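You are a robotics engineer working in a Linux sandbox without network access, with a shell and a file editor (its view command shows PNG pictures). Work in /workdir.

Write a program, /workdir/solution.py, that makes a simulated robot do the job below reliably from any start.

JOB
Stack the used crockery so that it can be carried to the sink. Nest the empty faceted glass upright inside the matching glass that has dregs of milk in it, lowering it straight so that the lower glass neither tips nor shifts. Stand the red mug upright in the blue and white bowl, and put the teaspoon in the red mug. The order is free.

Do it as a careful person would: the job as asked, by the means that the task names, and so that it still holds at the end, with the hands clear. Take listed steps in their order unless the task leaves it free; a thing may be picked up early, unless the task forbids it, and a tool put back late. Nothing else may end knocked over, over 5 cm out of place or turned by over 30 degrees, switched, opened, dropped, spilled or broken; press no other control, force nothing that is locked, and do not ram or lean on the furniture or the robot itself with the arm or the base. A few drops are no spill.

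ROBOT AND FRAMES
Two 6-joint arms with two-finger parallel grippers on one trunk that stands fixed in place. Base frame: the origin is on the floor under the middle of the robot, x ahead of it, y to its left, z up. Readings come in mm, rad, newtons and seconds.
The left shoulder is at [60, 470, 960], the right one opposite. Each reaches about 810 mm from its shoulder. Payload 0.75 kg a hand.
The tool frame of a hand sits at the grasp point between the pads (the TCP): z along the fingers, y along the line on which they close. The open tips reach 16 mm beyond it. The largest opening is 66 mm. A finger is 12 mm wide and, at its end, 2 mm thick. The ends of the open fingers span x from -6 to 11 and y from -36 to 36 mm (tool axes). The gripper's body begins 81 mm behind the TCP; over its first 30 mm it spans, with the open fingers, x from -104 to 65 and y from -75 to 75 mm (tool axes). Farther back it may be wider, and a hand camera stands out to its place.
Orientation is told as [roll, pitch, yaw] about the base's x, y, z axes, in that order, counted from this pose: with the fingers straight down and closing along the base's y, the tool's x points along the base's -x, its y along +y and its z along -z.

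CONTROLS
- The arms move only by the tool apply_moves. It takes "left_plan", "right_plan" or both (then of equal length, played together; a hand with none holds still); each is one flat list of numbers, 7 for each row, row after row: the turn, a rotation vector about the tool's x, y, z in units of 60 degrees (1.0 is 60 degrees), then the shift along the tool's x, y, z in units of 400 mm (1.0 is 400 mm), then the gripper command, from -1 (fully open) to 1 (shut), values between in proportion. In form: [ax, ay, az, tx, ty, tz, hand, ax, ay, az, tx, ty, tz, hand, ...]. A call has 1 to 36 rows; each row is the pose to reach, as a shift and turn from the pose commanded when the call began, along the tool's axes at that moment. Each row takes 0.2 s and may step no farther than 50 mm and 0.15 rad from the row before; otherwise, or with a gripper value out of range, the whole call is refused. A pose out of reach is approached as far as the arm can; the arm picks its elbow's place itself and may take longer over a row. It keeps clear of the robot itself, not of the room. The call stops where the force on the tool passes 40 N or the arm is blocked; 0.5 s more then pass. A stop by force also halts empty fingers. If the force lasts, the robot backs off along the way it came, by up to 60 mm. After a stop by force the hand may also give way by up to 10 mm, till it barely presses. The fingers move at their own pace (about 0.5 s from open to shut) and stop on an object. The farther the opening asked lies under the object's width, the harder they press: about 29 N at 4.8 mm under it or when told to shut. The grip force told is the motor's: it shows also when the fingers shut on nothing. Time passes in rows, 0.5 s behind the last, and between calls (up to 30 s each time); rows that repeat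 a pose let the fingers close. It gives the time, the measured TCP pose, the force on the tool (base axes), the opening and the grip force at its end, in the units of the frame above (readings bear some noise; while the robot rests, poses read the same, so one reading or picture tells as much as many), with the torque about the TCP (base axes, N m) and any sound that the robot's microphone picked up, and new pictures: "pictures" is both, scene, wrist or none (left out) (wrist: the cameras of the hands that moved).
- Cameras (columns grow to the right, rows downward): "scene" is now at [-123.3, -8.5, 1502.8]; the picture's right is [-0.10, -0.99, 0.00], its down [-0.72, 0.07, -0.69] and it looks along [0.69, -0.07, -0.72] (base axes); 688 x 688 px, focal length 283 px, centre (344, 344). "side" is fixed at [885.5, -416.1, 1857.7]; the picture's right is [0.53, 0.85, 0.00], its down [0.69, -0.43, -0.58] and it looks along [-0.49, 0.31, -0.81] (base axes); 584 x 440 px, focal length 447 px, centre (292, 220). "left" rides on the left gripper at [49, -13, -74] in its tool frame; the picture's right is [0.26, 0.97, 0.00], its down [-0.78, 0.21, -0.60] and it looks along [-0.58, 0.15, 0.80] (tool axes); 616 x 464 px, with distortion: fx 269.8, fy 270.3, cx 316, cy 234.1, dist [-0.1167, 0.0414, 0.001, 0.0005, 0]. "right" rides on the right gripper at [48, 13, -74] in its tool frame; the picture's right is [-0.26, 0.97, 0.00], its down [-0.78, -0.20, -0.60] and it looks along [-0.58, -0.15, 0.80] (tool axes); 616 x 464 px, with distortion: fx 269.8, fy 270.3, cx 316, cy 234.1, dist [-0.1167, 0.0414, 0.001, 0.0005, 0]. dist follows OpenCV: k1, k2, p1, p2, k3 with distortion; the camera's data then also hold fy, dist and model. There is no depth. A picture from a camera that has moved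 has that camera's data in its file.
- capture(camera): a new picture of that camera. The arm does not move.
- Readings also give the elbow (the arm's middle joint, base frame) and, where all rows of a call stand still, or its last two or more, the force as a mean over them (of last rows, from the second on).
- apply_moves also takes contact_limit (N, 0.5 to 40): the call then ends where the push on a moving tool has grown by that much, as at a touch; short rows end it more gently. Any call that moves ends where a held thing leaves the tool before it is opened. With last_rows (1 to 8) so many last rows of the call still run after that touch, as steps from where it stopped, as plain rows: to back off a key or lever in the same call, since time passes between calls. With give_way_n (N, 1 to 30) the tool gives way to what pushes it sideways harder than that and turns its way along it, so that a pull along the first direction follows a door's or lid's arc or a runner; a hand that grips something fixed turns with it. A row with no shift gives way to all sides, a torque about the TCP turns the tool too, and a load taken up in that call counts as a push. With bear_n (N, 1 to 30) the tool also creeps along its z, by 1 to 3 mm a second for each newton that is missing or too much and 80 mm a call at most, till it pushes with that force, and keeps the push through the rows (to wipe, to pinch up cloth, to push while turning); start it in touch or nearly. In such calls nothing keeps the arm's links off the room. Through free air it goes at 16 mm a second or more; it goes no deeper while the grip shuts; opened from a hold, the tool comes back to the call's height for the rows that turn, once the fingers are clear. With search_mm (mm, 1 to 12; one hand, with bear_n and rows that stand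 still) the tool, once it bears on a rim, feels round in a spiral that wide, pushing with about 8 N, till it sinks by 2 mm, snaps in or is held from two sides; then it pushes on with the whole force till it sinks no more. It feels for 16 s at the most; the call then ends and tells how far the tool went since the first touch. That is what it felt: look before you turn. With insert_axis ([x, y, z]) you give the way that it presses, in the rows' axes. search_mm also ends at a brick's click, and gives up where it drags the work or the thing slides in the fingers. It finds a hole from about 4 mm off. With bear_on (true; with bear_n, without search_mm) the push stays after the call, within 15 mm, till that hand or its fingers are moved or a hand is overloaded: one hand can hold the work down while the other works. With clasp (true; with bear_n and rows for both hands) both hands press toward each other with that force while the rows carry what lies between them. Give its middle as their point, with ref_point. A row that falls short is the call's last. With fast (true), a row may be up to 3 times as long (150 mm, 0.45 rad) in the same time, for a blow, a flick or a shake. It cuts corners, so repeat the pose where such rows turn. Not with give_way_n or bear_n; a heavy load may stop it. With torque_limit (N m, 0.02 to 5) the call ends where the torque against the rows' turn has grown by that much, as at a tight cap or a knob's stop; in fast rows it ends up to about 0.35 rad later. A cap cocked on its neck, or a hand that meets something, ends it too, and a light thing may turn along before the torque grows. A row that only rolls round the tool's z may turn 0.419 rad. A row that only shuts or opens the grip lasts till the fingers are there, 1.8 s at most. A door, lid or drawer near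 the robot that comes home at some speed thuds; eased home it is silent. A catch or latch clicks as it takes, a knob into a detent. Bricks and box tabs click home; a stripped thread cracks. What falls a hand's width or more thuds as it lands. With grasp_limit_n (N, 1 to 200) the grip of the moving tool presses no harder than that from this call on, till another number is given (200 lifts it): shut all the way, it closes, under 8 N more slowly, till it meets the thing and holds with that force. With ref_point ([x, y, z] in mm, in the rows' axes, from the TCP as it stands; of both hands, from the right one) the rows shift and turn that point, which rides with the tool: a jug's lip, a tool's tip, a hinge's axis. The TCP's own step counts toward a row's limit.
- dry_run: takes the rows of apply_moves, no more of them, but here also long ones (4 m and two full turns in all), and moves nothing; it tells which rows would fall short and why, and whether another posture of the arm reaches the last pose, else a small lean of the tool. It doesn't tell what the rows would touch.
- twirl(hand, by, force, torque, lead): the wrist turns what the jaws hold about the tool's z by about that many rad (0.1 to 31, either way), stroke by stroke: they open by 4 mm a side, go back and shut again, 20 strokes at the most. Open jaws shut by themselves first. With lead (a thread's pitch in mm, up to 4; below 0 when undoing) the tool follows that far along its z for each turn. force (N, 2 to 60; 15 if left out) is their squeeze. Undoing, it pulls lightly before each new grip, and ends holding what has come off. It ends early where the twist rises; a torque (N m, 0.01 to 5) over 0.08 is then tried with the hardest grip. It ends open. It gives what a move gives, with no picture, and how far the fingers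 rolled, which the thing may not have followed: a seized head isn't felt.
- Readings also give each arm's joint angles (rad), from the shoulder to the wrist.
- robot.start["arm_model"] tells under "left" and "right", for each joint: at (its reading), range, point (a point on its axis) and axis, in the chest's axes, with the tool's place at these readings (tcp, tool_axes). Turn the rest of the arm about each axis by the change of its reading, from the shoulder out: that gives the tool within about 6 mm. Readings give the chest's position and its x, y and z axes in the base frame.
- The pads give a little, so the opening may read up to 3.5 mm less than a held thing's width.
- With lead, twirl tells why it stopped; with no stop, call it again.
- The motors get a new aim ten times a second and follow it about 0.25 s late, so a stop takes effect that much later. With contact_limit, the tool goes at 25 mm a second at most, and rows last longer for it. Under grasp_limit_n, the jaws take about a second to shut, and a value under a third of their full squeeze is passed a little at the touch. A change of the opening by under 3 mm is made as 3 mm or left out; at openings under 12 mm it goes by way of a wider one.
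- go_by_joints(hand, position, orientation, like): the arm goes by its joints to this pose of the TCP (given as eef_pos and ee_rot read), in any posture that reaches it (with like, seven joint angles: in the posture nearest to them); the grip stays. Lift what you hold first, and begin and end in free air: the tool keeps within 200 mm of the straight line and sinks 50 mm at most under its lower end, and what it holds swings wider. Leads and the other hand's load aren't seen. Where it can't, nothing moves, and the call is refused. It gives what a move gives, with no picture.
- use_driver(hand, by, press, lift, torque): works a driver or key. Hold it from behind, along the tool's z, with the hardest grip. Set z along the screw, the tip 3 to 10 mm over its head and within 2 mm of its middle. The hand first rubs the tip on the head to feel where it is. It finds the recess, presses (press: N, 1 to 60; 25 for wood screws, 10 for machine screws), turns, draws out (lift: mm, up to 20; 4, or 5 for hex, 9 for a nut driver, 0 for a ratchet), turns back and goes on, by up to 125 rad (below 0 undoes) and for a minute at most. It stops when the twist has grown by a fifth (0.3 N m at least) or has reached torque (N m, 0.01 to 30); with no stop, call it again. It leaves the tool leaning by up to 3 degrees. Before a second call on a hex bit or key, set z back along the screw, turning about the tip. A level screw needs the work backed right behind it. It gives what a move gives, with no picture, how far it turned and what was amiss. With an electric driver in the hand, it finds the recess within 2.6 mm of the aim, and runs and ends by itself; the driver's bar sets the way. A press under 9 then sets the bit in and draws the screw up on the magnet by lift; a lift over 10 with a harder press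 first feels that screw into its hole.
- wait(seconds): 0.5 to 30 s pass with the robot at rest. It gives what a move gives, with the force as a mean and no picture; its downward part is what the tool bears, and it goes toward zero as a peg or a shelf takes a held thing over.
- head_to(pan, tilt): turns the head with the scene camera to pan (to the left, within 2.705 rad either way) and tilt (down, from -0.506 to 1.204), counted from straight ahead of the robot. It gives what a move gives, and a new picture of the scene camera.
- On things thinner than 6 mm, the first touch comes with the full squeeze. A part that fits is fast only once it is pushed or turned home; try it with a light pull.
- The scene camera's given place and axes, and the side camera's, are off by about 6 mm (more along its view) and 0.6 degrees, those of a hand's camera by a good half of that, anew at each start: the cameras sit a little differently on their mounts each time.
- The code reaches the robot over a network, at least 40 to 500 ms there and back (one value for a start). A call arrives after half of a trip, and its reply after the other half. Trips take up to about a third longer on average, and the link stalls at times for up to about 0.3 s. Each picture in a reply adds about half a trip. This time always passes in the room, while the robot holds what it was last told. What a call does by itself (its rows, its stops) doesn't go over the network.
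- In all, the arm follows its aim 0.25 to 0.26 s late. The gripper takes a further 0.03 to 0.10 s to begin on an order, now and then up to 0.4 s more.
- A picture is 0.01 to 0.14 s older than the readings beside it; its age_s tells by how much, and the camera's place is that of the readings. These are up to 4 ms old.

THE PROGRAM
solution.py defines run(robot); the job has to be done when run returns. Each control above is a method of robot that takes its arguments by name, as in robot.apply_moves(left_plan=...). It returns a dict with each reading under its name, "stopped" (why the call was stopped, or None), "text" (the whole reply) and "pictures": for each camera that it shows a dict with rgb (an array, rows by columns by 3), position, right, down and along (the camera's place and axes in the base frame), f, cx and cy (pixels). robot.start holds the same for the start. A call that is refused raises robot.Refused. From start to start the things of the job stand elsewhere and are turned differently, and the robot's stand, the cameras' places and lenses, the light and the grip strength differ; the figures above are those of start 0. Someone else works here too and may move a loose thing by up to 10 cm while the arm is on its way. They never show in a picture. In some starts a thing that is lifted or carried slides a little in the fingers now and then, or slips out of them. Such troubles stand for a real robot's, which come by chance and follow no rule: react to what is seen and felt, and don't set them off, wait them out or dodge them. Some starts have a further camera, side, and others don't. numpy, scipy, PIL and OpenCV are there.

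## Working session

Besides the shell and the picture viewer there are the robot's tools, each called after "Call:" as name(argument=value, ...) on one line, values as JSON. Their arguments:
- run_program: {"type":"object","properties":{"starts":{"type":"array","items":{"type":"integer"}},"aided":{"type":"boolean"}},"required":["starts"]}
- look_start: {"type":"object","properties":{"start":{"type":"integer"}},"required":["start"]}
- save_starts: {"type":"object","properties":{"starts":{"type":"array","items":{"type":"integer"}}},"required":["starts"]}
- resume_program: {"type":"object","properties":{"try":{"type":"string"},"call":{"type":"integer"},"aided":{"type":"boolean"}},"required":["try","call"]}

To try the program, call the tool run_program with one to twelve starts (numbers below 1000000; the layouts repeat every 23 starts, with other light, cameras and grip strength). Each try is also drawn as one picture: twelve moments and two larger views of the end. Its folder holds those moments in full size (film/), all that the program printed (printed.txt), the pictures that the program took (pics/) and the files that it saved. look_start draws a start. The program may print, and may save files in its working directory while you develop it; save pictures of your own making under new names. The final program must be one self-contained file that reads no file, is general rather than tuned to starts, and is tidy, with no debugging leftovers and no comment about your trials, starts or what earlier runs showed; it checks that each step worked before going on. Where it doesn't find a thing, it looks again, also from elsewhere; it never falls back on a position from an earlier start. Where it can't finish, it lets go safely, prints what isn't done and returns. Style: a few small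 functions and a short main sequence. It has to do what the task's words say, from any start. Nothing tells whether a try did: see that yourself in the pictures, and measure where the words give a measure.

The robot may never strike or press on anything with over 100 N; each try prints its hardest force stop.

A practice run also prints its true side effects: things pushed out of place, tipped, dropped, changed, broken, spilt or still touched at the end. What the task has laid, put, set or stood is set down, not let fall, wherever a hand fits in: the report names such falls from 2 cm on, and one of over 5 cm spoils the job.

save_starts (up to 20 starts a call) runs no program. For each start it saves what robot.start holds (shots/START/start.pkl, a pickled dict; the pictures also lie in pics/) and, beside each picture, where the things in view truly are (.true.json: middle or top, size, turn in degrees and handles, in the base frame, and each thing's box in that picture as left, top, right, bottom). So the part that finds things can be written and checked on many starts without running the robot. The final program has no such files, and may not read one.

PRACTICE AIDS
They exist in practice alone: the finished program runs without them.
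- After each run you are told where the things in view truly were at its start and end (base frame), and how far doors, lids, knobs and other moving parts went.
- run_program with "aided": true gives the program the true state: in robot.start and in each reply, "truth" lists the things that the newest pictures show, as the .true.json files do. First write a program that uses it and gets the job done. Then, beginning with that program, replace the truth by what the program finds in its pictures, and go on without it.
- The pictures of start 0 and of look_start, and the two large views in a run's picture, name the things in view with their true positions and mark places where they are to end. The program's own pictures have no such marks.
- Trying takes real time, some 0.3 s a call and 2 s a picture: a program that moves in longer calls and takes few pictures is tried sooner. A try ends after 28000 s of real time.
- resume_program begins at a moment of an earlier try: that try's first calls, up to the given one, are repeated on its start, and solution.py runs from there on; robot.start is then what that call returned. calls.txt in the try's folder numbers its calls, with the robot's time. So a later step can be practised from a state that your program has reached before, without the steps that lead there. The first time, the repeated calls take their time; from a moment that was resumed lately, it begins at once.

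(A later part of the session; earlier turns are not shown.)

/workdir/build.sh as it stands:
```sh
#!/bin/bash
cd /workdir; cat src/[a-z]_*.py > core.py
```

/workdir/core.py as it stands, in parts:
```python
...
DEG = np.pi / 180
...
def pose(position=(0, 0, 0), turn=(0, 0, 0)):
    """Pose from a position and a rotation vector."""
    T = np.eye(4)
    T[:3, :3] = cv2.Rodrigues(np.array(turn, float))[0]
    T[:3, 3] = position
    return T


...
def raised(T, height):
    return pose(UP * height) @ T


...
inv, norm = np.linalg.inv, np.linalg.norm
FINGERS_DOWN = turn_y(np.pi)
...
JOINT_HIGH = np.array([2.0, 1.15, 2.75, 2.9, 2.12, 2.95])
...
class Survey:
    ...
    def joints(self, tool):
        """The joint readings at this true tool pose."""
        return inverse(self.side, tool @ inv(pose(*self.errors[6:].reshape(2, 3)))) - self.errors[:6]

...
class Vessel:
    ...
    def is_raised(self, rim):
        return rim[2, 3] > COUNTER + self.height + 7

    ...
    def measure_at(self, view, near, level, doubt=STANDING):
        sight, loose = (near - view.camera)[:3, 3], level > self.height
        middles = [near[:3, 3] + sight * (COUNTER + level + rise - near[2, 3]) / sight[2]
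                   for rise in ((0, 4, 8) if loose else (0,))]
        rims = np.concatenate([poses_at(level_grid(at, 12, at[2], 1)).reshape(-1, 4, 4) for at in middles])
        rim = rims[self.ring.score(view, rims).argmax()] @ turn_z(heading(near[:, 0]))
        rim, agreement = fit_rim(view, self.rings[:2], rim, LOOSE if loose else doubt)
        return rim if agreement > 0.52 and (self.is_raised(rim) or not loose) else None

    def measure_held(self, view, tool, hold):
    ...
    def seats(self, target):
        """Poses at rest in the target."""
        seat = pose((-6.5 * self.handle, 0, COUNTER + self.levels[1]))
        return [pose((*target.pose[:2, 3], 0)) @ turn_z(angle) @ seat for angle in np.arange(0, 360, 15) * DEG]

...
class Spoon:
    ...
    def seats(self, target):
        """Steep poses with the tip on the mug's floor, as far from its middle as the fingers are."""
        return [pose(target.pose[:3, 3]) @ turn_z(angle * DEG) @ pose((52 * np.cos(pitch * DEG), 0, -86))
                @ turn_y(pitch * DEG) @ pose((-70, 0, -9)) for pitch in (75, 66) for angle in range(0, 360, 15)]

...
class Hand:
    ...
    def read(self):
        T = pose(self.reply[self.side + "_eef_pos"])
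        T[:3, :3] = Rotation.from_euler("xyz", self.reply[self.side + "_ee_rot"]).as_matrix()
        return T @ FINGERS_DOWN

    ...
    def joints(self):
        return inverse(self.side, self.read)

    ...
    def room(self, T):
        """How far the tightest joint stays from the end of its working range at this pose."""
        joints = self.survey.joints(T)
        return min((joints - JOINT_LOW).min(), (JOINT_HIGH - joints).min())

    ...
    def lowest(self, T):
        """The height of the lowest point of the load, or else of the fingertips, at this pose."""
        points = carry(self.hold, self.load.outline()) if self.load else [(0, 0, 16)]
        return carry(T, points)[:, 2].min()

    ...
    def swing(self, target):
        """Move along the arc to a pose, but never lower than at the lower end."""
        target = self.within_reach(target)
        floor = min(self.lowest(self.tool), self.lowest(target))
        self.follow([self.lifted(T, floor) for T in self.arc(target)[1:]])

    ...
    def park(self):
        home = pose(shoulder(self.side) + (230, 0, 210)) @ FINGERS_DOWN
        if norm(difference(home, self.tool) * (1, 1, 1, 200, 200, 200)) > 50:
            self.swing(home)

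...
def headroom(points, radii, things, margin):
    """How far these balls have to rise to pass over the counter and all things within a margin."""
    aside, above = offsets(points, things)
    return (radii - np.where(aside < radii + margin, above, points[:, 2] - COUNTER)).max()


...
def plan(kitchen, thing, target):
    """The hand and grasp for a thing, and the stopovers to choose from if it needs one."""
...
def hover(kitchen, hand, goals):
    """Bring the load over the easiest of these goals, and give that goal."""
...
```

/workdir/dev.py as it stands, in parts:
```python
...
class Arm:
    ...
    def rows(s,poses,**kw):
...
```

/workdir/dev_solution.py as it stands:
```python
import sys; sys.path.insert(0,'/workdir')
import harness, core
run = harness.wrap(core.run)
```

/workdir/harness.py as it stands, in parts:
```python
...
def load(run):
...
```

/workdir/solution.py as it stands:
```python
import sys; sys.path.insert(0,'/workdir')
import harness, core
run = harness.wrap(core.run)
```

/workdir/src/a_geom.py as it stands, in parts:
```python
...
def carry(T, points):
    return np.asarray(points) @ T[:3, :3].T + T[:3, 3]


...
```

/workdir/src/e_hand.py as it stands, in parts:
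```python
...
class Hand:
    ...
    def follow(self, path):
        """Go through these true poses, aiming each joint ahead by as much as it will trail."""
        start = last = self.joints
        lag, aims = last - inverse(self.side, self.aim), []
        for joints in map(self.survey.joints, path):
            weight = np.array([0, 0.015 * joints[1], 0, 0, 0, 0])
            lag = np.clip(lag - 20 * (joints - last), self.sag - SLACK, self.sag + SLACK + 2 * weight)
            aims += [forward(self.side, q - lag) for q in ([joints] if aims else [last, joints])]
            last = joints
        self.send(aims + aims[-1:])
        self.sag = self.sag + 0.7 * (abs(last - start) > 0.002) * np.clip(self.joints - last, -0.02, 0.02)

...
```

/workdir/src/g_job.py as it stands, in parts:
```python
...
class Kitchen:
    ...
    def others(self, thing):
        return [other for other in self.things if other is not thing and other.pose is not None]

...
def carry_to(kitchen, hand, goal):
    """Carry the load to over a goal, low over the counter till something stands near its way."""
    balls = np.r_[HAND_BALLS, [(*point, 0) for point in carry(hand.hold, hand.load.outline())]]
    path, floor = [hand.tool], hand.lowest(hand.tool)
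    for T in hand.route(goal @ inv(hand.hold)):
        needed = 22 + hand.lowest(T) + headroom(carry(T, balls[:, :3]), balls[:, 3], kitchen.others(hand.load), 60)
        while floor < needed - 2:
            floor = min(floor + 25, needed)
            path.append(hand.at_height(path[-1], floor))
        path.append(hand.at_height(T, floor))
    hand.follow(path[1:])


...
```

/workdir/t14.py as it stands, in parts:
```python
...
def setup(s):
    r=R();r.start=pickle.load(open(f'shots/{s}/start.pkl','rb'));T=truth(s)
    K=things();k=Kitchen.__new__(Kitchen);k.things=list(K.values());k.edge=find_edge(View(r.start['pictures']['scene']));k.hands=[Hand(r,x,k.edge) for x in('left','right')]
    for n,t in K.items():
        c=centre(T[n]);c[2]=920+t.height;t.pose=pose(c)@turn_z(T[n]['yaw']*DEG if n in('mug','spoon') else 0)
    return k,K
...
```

```bash
cd /workdir; python3 - <<'E'
def sub(path,old,new,count=1):
    s=open(path).read()
    assert old in s,(path,old)
    open(path,'w').write(s.replace(old,new,count))
sub('src/d_things.py','''        return rim if agreement > 0.52 and (self.is_raised(rim) or not loose) else None
''','''        return rim if (agreement > 0.6 and self.is_raised(rim) if loose else agreement > 0.45) else None
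''')
E
./build.sh; cp dev_solution.py solution.py; python3 -m pyflakes core.py 2>/dev/null; cat > t37.py <<'E'
# kinematic dry test of the motion code with a perfect fake robot
from harness import *
from core import *
import core,t14
class Fake:
    Refused=RuntimeError
    def __init__(s,start): s.start=start;s.r=dict(start);s.T={};s.rows=[]
    def apply_moves(s,**k):
        side=list(k)[0][:-5];P=np.reshape(k[side+'_plan'],(-1,7))
        h=s.h[side];T0=h.aim
        for p in P: T=T0@pose(p[3:6]*400,p[:3]*60*DEG);s.rows.append(T)
        s.r=dict(s.r);s.r[side+'_eef_pos']=T[:3,3];s.r[side+'_ee_rot']=Rotation.from_matrix((T@inv(FINGERS_DOWN))[:3,:3]).as_euler('xyz');s.r[side+'_finger_gap']=5;s.r['stopped']=None
        return s.r
core.SAG*=0;core.SLACK*=0
for s in range(23):
    k,K=t14.setup(s);F=Fake(k.hands[0].reply);F.h={h.side:h for h in k.hands};out=[]
    for h in k.hands: h.robot=F
    for a,b in(('glass','milk'),('mug','bowl'),('spoon','mug')):
        th=K[a]
        for n in range(3):
            h,g,stop=plan(k,th,K[b]);h.load=None;h.swing(raised(th.pose@g,8));h.load=th;h.hold=inv(g);F.rows=[]
            goal=hover(k,h,stop or th.seats(K[b]));R=F.rows
            low=np.array([h.lowest(T)-920 for T in R]);tilt=max(np.arccos(min(1,(T@h.hold)[2,2])) for T in R)/DEG
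            J=np.array([h.survey.joints(T) for T in R])
            out.append(f'{a}{"*" if stop else ""} rows {len(R)} high {(low>45).sum()} top {low.max():.0f} tilt {tilt:.0f} room {min(h.room(T) for T in R):.2f} dq {abs(np.diff(J,axis=0)).max():.2f} off {norm((R[-1]@h.hold-goal)[:2,3]):.0f}')
            th.pose=goal;h.load=None;h.park()
            if not stop: break
    print(s,' | '.join(out))
E
python3 t37.py
```

```text
0 glass rows 19 high 17 top 123 tilt 1 room 0.02 dq 0.10 off 1 | mug rows 31 high 27 top 96 tilt 1 room 0.12 dq 0.08 off 0 | spoon* rows 37 high 36 top 139 tilt 2 room 0.02 dq 0.08 off 0 | spoon rows 43 high 41 top 139 tilt 66 room -0.15 dq 0.10 off 2
1 glass rows 21 high 12 top 115 tilt 1 room 0.25 dq 0.11 off 0 | mug rows 23 high 17 top 90 tilt 1 room 0.38 dq 0.10 off 2 | spoon rows 30 high 28 top 130 tilt 66 room 0.44 dq 0.08 off 2
2 glass rows 22 high 13 top 111 tilt 0 room 0.31 dq 0.10 off 1 | mug rows 18 high 13 top 91 tilt 0 room 0.46 dq 0.09 off 1 | spoon rows 43 high 21 top 137 tilt 75 room 0.02 dq 0.13 off 1
3 glass rows 24 high 22 top 122 tilt 1 room 0.02 dq 0.12 off 1 | mug rows 24 high 13 top 90 tilt 1 room 0.47 dq 0.08 off 1 | spoon rows 43 high 41 top 131 tilt 66 room 0.31 dq 0.07 off 1
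4 glass rows 18 high 16 top 119 tilt 0 room 0.26 dq 0.11 off 0 | mug rows 26 high 14 top 89 tilt 1 room 0.49 dq 0.08 off 1 | spoon rows 27 high 25 top 132 tilt 66 room 0.44 dq 0.09 off 1
5 glass rows 15 high 13 top 116 tilt 1 room 0.07 dq 0.13 off 0 | mug rows 26 high 17 top 92 tilt 1 room 0.46 dq 0.08 off 1 | spoon rows 32 high 30 top 135 tilt 66 room 0.11 dq 0.09 off 0
6 glass rows 18 high 11 top 112 tilt 0 room 0.33 dq 0.10 off 0 | mug rows 23 high 19 top 94 tilt 0 room 0.35 dq 0.10 off 1 | spoon rows 38 high 36 top 139 tilt 66 room 0.03 dq 0.10 off 1
7 glass rows 21 high 16 top 117 tilt 1 room 0.02 dq 0.12 off 0 | mug rows 36 high 29 top 95 tilt 1 room 0.11 dq 0.08 off 0 | spoon* rows 9 high 0 top 32 tilt 2 room 0.17 dq 0.08 off 0 | spoon rows 39 high 17 top 136 tilt 75 room 0.02 dq 0.11 off 1
8 glass rows 18 high 11 top 113 tilt 0 room 0.31 dq 0.10 off 0 | mug rows 32 high 18 top 91 tilt 1 room 0.17 dq 0.09 off 1 | spoon rows 34 high 32 top 134 tilt 66 room 0.22 dq 0.09 off 1
9 glass rows 17 high 11 top 114 tilt 0 room 0.36 dq 0.10 off 0 | mug rows 31 high 19 top 93 tilt 1 room 0.14 dq 0.09 off 0 | spoon rows 27 high 25 top 135 tilt 66 room 0.16 dq 0.09 off 1
10 glass rows 27 high 25 top 122 tilt 1 room 0.02 dq 0.12 off 0 | mug rows 30 high 16 top 91 tilt 1 room 0.17 dq 0.09 off 1 | spoon rows 46 high 39 top 135 tilt 66 room 0.33 dq 0.09 off 0
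11 glass rows 24 high 11 top 109 tilt 0 room 0.44 dq 0.10 off 1 | mug rows 28 high 18 top 90 tilt 0 room 0.55 dq 0.08 off 1 | spoon rows 43 high 25 top 136 tilt 66 room 0.02 dq 0.14 off 0
12 glass rows 19 high 11 top 112 tilt 0 room 0.10 dq 0.10 off 0 | mug rows 29 high 19 top 92 tilt 1 room 0.47 dq 0.08 off 1 | spoon rows 30 high 28 top 134 tilt 66 room 0.30 dq 0.09 off 0
13 glass rows 14 high 11 top 115 tilt 0 room 0.27 dq 0.11 off 0 | mug rows 25 high 18 top 93 tilt 1 room 0.31 dq 0.09 off 1 | spoon rows 47 high 36 top 135 tilt 66 room 0.18 dq 0.10 off 1
14 glass rows 20 high 11 top 114 tilt 1 room 0.28 dq 0.11 off 1 | mug rows 20 high 16 top 92 tilt 0 room 0.48 dq 0.09 off 1 | spoon rows 50 high 40 top 136 tilt 66 room 0.12 dq 0.11 off 1
15 glass rows 21 high 16 top 112 tilt 1 room 0.22 dq 0.09 off 1 | mug rows 40 high 30 top 93 tilt 1 room 0.08 dq 0.08 off 1 | spoon* rows 33 high 26 top 102 tilt 2 room 0.02 dq 0.08 off 15 | spoon rows 40 high 33 top 138 tilt 66 room 0.02 dq 0.08 off 1
16 glass rows 17 high 11 top 112 tilt 0 room 0.08 dq 0.11 off 0 | mug rows 17 high 15 top 93 tilt 0 room 0.38 dq 0.09 off 1 | spoon rows 56 high 39 top 132 tilt 75 room 0.13 dq 0.07 off 0
17 glass rows 28 high 26 top 124 tilt 1 room 0.02 dq 0.12 off 0 | mug rows 30 high 23 top 96 tilt 1 room 0.05 dq 0.11 off 1 | spoon* rows 48 high 0 top 33 tilt 4 room 0.13 dq 0.20 off 0 | spoon rows 42 high 33 top 138 tilt 66 room 0.02 dq 0.13 off 1
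18 glass rows 23 high 16 top 117 tilt 1 room 0.03 dq 0.13 off 0 | mug rows 29 high 18 top 90 tilt 1 room 0.57 dq 0.08 off 1 | spoon rows 34 high 31 top 132 tilt 66 room 0.24 dq 0.08 off 0
19 glass rows 16 high 14 top 122 tilt 1 room 0.15 dq 0.11 off 1 | mug rows 28 high 16 top 93 tilt 1 room 0.20 dq 0.08 off 0 | spoon rows 43 high 42 top 135 tilt 66 room 0.02 dq 0.09 off 1
20 glass rows 19 high 12 top 112 tilt 0 room 0.30 dq 0.10 off 0 | mug rows 21 high 19 top 93 tilt 0 room 0.41 dq 0.09 off 1 | spoon* rows 41 high 0 top 30 tilt 1 room 0.21 dq 0.11 off 0 | spoon rows 40 high 23 top 137 tilt 66 room 0.02 dq 0.12 off 0
21 glass rows 23 high 11 top 113 tilt 1 room 0.14 dq 0.11 off 0 | mug rows 20 high 15 top 93 tilt 0 room 0.39 dq 0.09 off 0 | spoon rows 43 high 41 top 138 tilt 66 room 0.02 dq 0.09 off 0
22 glass rows 14 high 10 top 111 tilt 0 room 0.35 dq 0.10 off 1 | mug rows 34 high 27 top 96 tilt 1 room 0.03 dq 0.07 off 0 | spoon rows 40 high 29 top 137 tilt 75 room 0.02 dq 0.11 off 0
```

```bash
cd /workdir; python3 - <<'E'
def sub(path,old,new,count=1):
    s=open(path).read()
    assert old in s,(path,old)
    open(path,'w').write(s.replace(old,new,count))
sub('src/g_job.py','''        needed = 22 + hand.lowest(T) + headroom(carry(T, balls[:, :3]), balls[:, 3], kitchen.others(hand.load), 60)
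''','''        margin = min(12 + 0.3 * norm(((T - path[0]) @ hand.hold)[:2, 3]), 50)
        needed = 22 + hand.lowest(T) + headroom(carry(T, balls[:, :3]), balls[:, 3], others, margin)
''')
sub('src/g_job.py','path, floor = [hand.tool], hand.lowest(hand.tool)','path, floor, others = [hand.tool], hand.lowest(hand.tool), kitchen.others(hand.load)')
sub('t37.py',"            th.pose=goal;","            if min(h.room(T) for T in R)<-0.02: print(J.min(0).round(2).tolist(),J.max(0).round(2).tolist())\n            th.pose=goal;")
sub('t37.py',"rows {len(R)} high {(low>45).sum()} top {low.max():.0f} tilt {tilt:.0f} room {min(h.room(T) for T in R):.2f} dq {abs(np.diff(J,axis=0)).max():.2f} off {norm((R[-1]@h.hold-goal)[:2,3]):.0f}","{(low>45).sum()}/{len(R)} edge {min([(T@h.hold)[0,3]-k.edge for T,l in zip(R,low) if l>45],default=-1):.0f}")
E
./build.sh; python3 t37.py; python3 -c "
import pickle;d=pickle.load(open('/workdir/shots/0/start.pkl','rb'));m=d['arm_model']['left'];print([j['range'] for j in m['joints']] if 'joints' in m else m)"
```

```text
[-0.93, 0.18, 0.82, -0.07, 1.32, -0.72] [-0.2, 0.51, 1.66, 1.24, 2.27, 1.56]
0 glass 11/19 edge 146 | mug 25/31 edge 70 | spoon* 33/38 edge 21 | spoon 42/44 edge 68
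1 glass 12/21 edge 184 | mug 15/22 edge 69 | spoon 27/31 edge 33
2 glass 13/22 edge 58 | mug 12/18 edge 62 | spoon 20/43 edge 38
3 glass 14/24 edge 121 | mug 13/24 edge 114 | spoon 35/43 edge 58
4 glass 11/18 edge 104 | mug 14/26 edge 114 | spoon 24/29 edge 23
5 glass 11/15 edge 56 | mug 16/26 edge 76 | spoon 29/35 edge 25
6 glass 11/18 edge 103 | mug 16/23 edge 89 | spoon 38/41 edge 59
7 glass 14/21 edge 61 | mug 23/37 edge 85 | spoon* 0/9 edge -1 | spoon 16/38 edge 40
8 glass 11/18 edge 171 | mug 17/32 edge 119 | spoon 29/34 edge 14
9 glass 10/17 edge 111 | mug 18/31 edge 65 | spoon 23/29 edge 43
10 glass 15/27 edge 147 | mug 16/30 edge 79 | spoon 33/45 edge 43
11 glass 11/24 edge 47 | mug 16/27 edge 68 | spoon 26/44 edge 56
12 glass 11/19 edge 125 | mug 17/29 edge 117 | spoon 27/30 edge 48
13 glass 10/14 edge 145 | mug 16/24 edge 140 | spoon 34/47 edge 69
14 glass 11/20 edge 110 | mug 14/20 edge 128 | spoon 37/52 edge 56
15 glass 14/21 edge 156 | mug 26/40 edge 69 | spoon* 0/30 edge -1 | spoon 29/40 edge 38
16 glass 10/17 edge 191 | mug 13/18 edge 113 | spoon 34/56 edge 65
17 glass 15/28 edge 139 | mug 20/30 edge 55 | spoon* 0/48 edge -1 | spoon 27/41 edge 63
18 glass 14/23 edge 155 | mug 17/29 edge 109 | spoon 27/33 edge 48
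19 glass 10/16 edge 116 | mug 15/28 edge 112 | spoon 38/44 edge 56
20 glass 11/19 edge 130 | mug 18/22 edge 117 | spoon* 0/41 edge -1 | spoon 21/39 edge 94
21 glass 11/23 edge 78 | mug 13/20 edge 98 | spoon 36/44 edge 25
22 glass 10/14 edge 122 | mug 24/35 edge 132 | spoon 25/40 edge 84
{'at': [0.00192, -0.33563, 0.0, 1.58546, -0.0014, 1.90119, 0.00175], 'range': [[-3.05433, 3.05433], [-1.81514, 1.22173], [0.0, 0.0], [0.03491, 3.10669], [-3.05433, 3.05433], [-1.8326, 2.19911], [-3.05433, 3.05433]], 'point': [[60.0, 470.0, -48.1], [60.0, 470.0, 0.0], [60.0, 470.0, 0.0], [17.4, 470.1, 302.9], [207.2, 469.7, 366.0], [302.1, 469.5, 397.5], [301.1, 469.7, 292.8]], 'axis': [[0.0, 0.0, -1.0], [0.0019, 1.0, 0.0], [0.0, 0.0, 0.0], [0.0019, 1.0, 0.0], [-0.9489, 0.0018, -0.3155], [0.0015, 1.0, 0.0013], [0.0094, -0.0013, 1.0]], 'slides': [False, False, False, False, False, False, False], 'tcp': [300.3, 469.8, 197.8], 'tool_axes': [[-1.0, -0.001, 0.0086], [-0.001, 1.0, 0.0014], [-0.0086, 0.0013, -1.0]]}
```

```bash
cd /workdir; python3 - <<'E'
def sub(path,old,new,count=1):
    s=open(path).read()
    assert old in s,(path,old)
    open(path,'w').write(s.replace(old,new,count))
sub('src/e_hand.py','''        for joints in map(self.survey.joints, path):
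''','''        for joints in np.minimum([self.survey.joints(T) for T in path], JOINT_HIGH + 0.06):
''')
E
./build.sh; python3 t37.py | head -3; cp dev_solution.py solution.py; free -m
```

```text
[-0.93, 0.18, 0.82, -0.07, 1.32, -0.72] [-0.2, 0.51, 1.66, 1.24, 2.18, 1.56]
0 glass 11/19 edge 146 | mug 25/31 edge 70 | spoon* 33/38 edge 21 | spoon 42/44 edge 71
1 glass 12/21 edge 184 | mug 15/22 edge 69 | spoon 27/31 edge 33
               total        used        free      shared  buff/cache   available
Mem:            3984         345        3373          13         483        3639
Swap:              0           0           0
```

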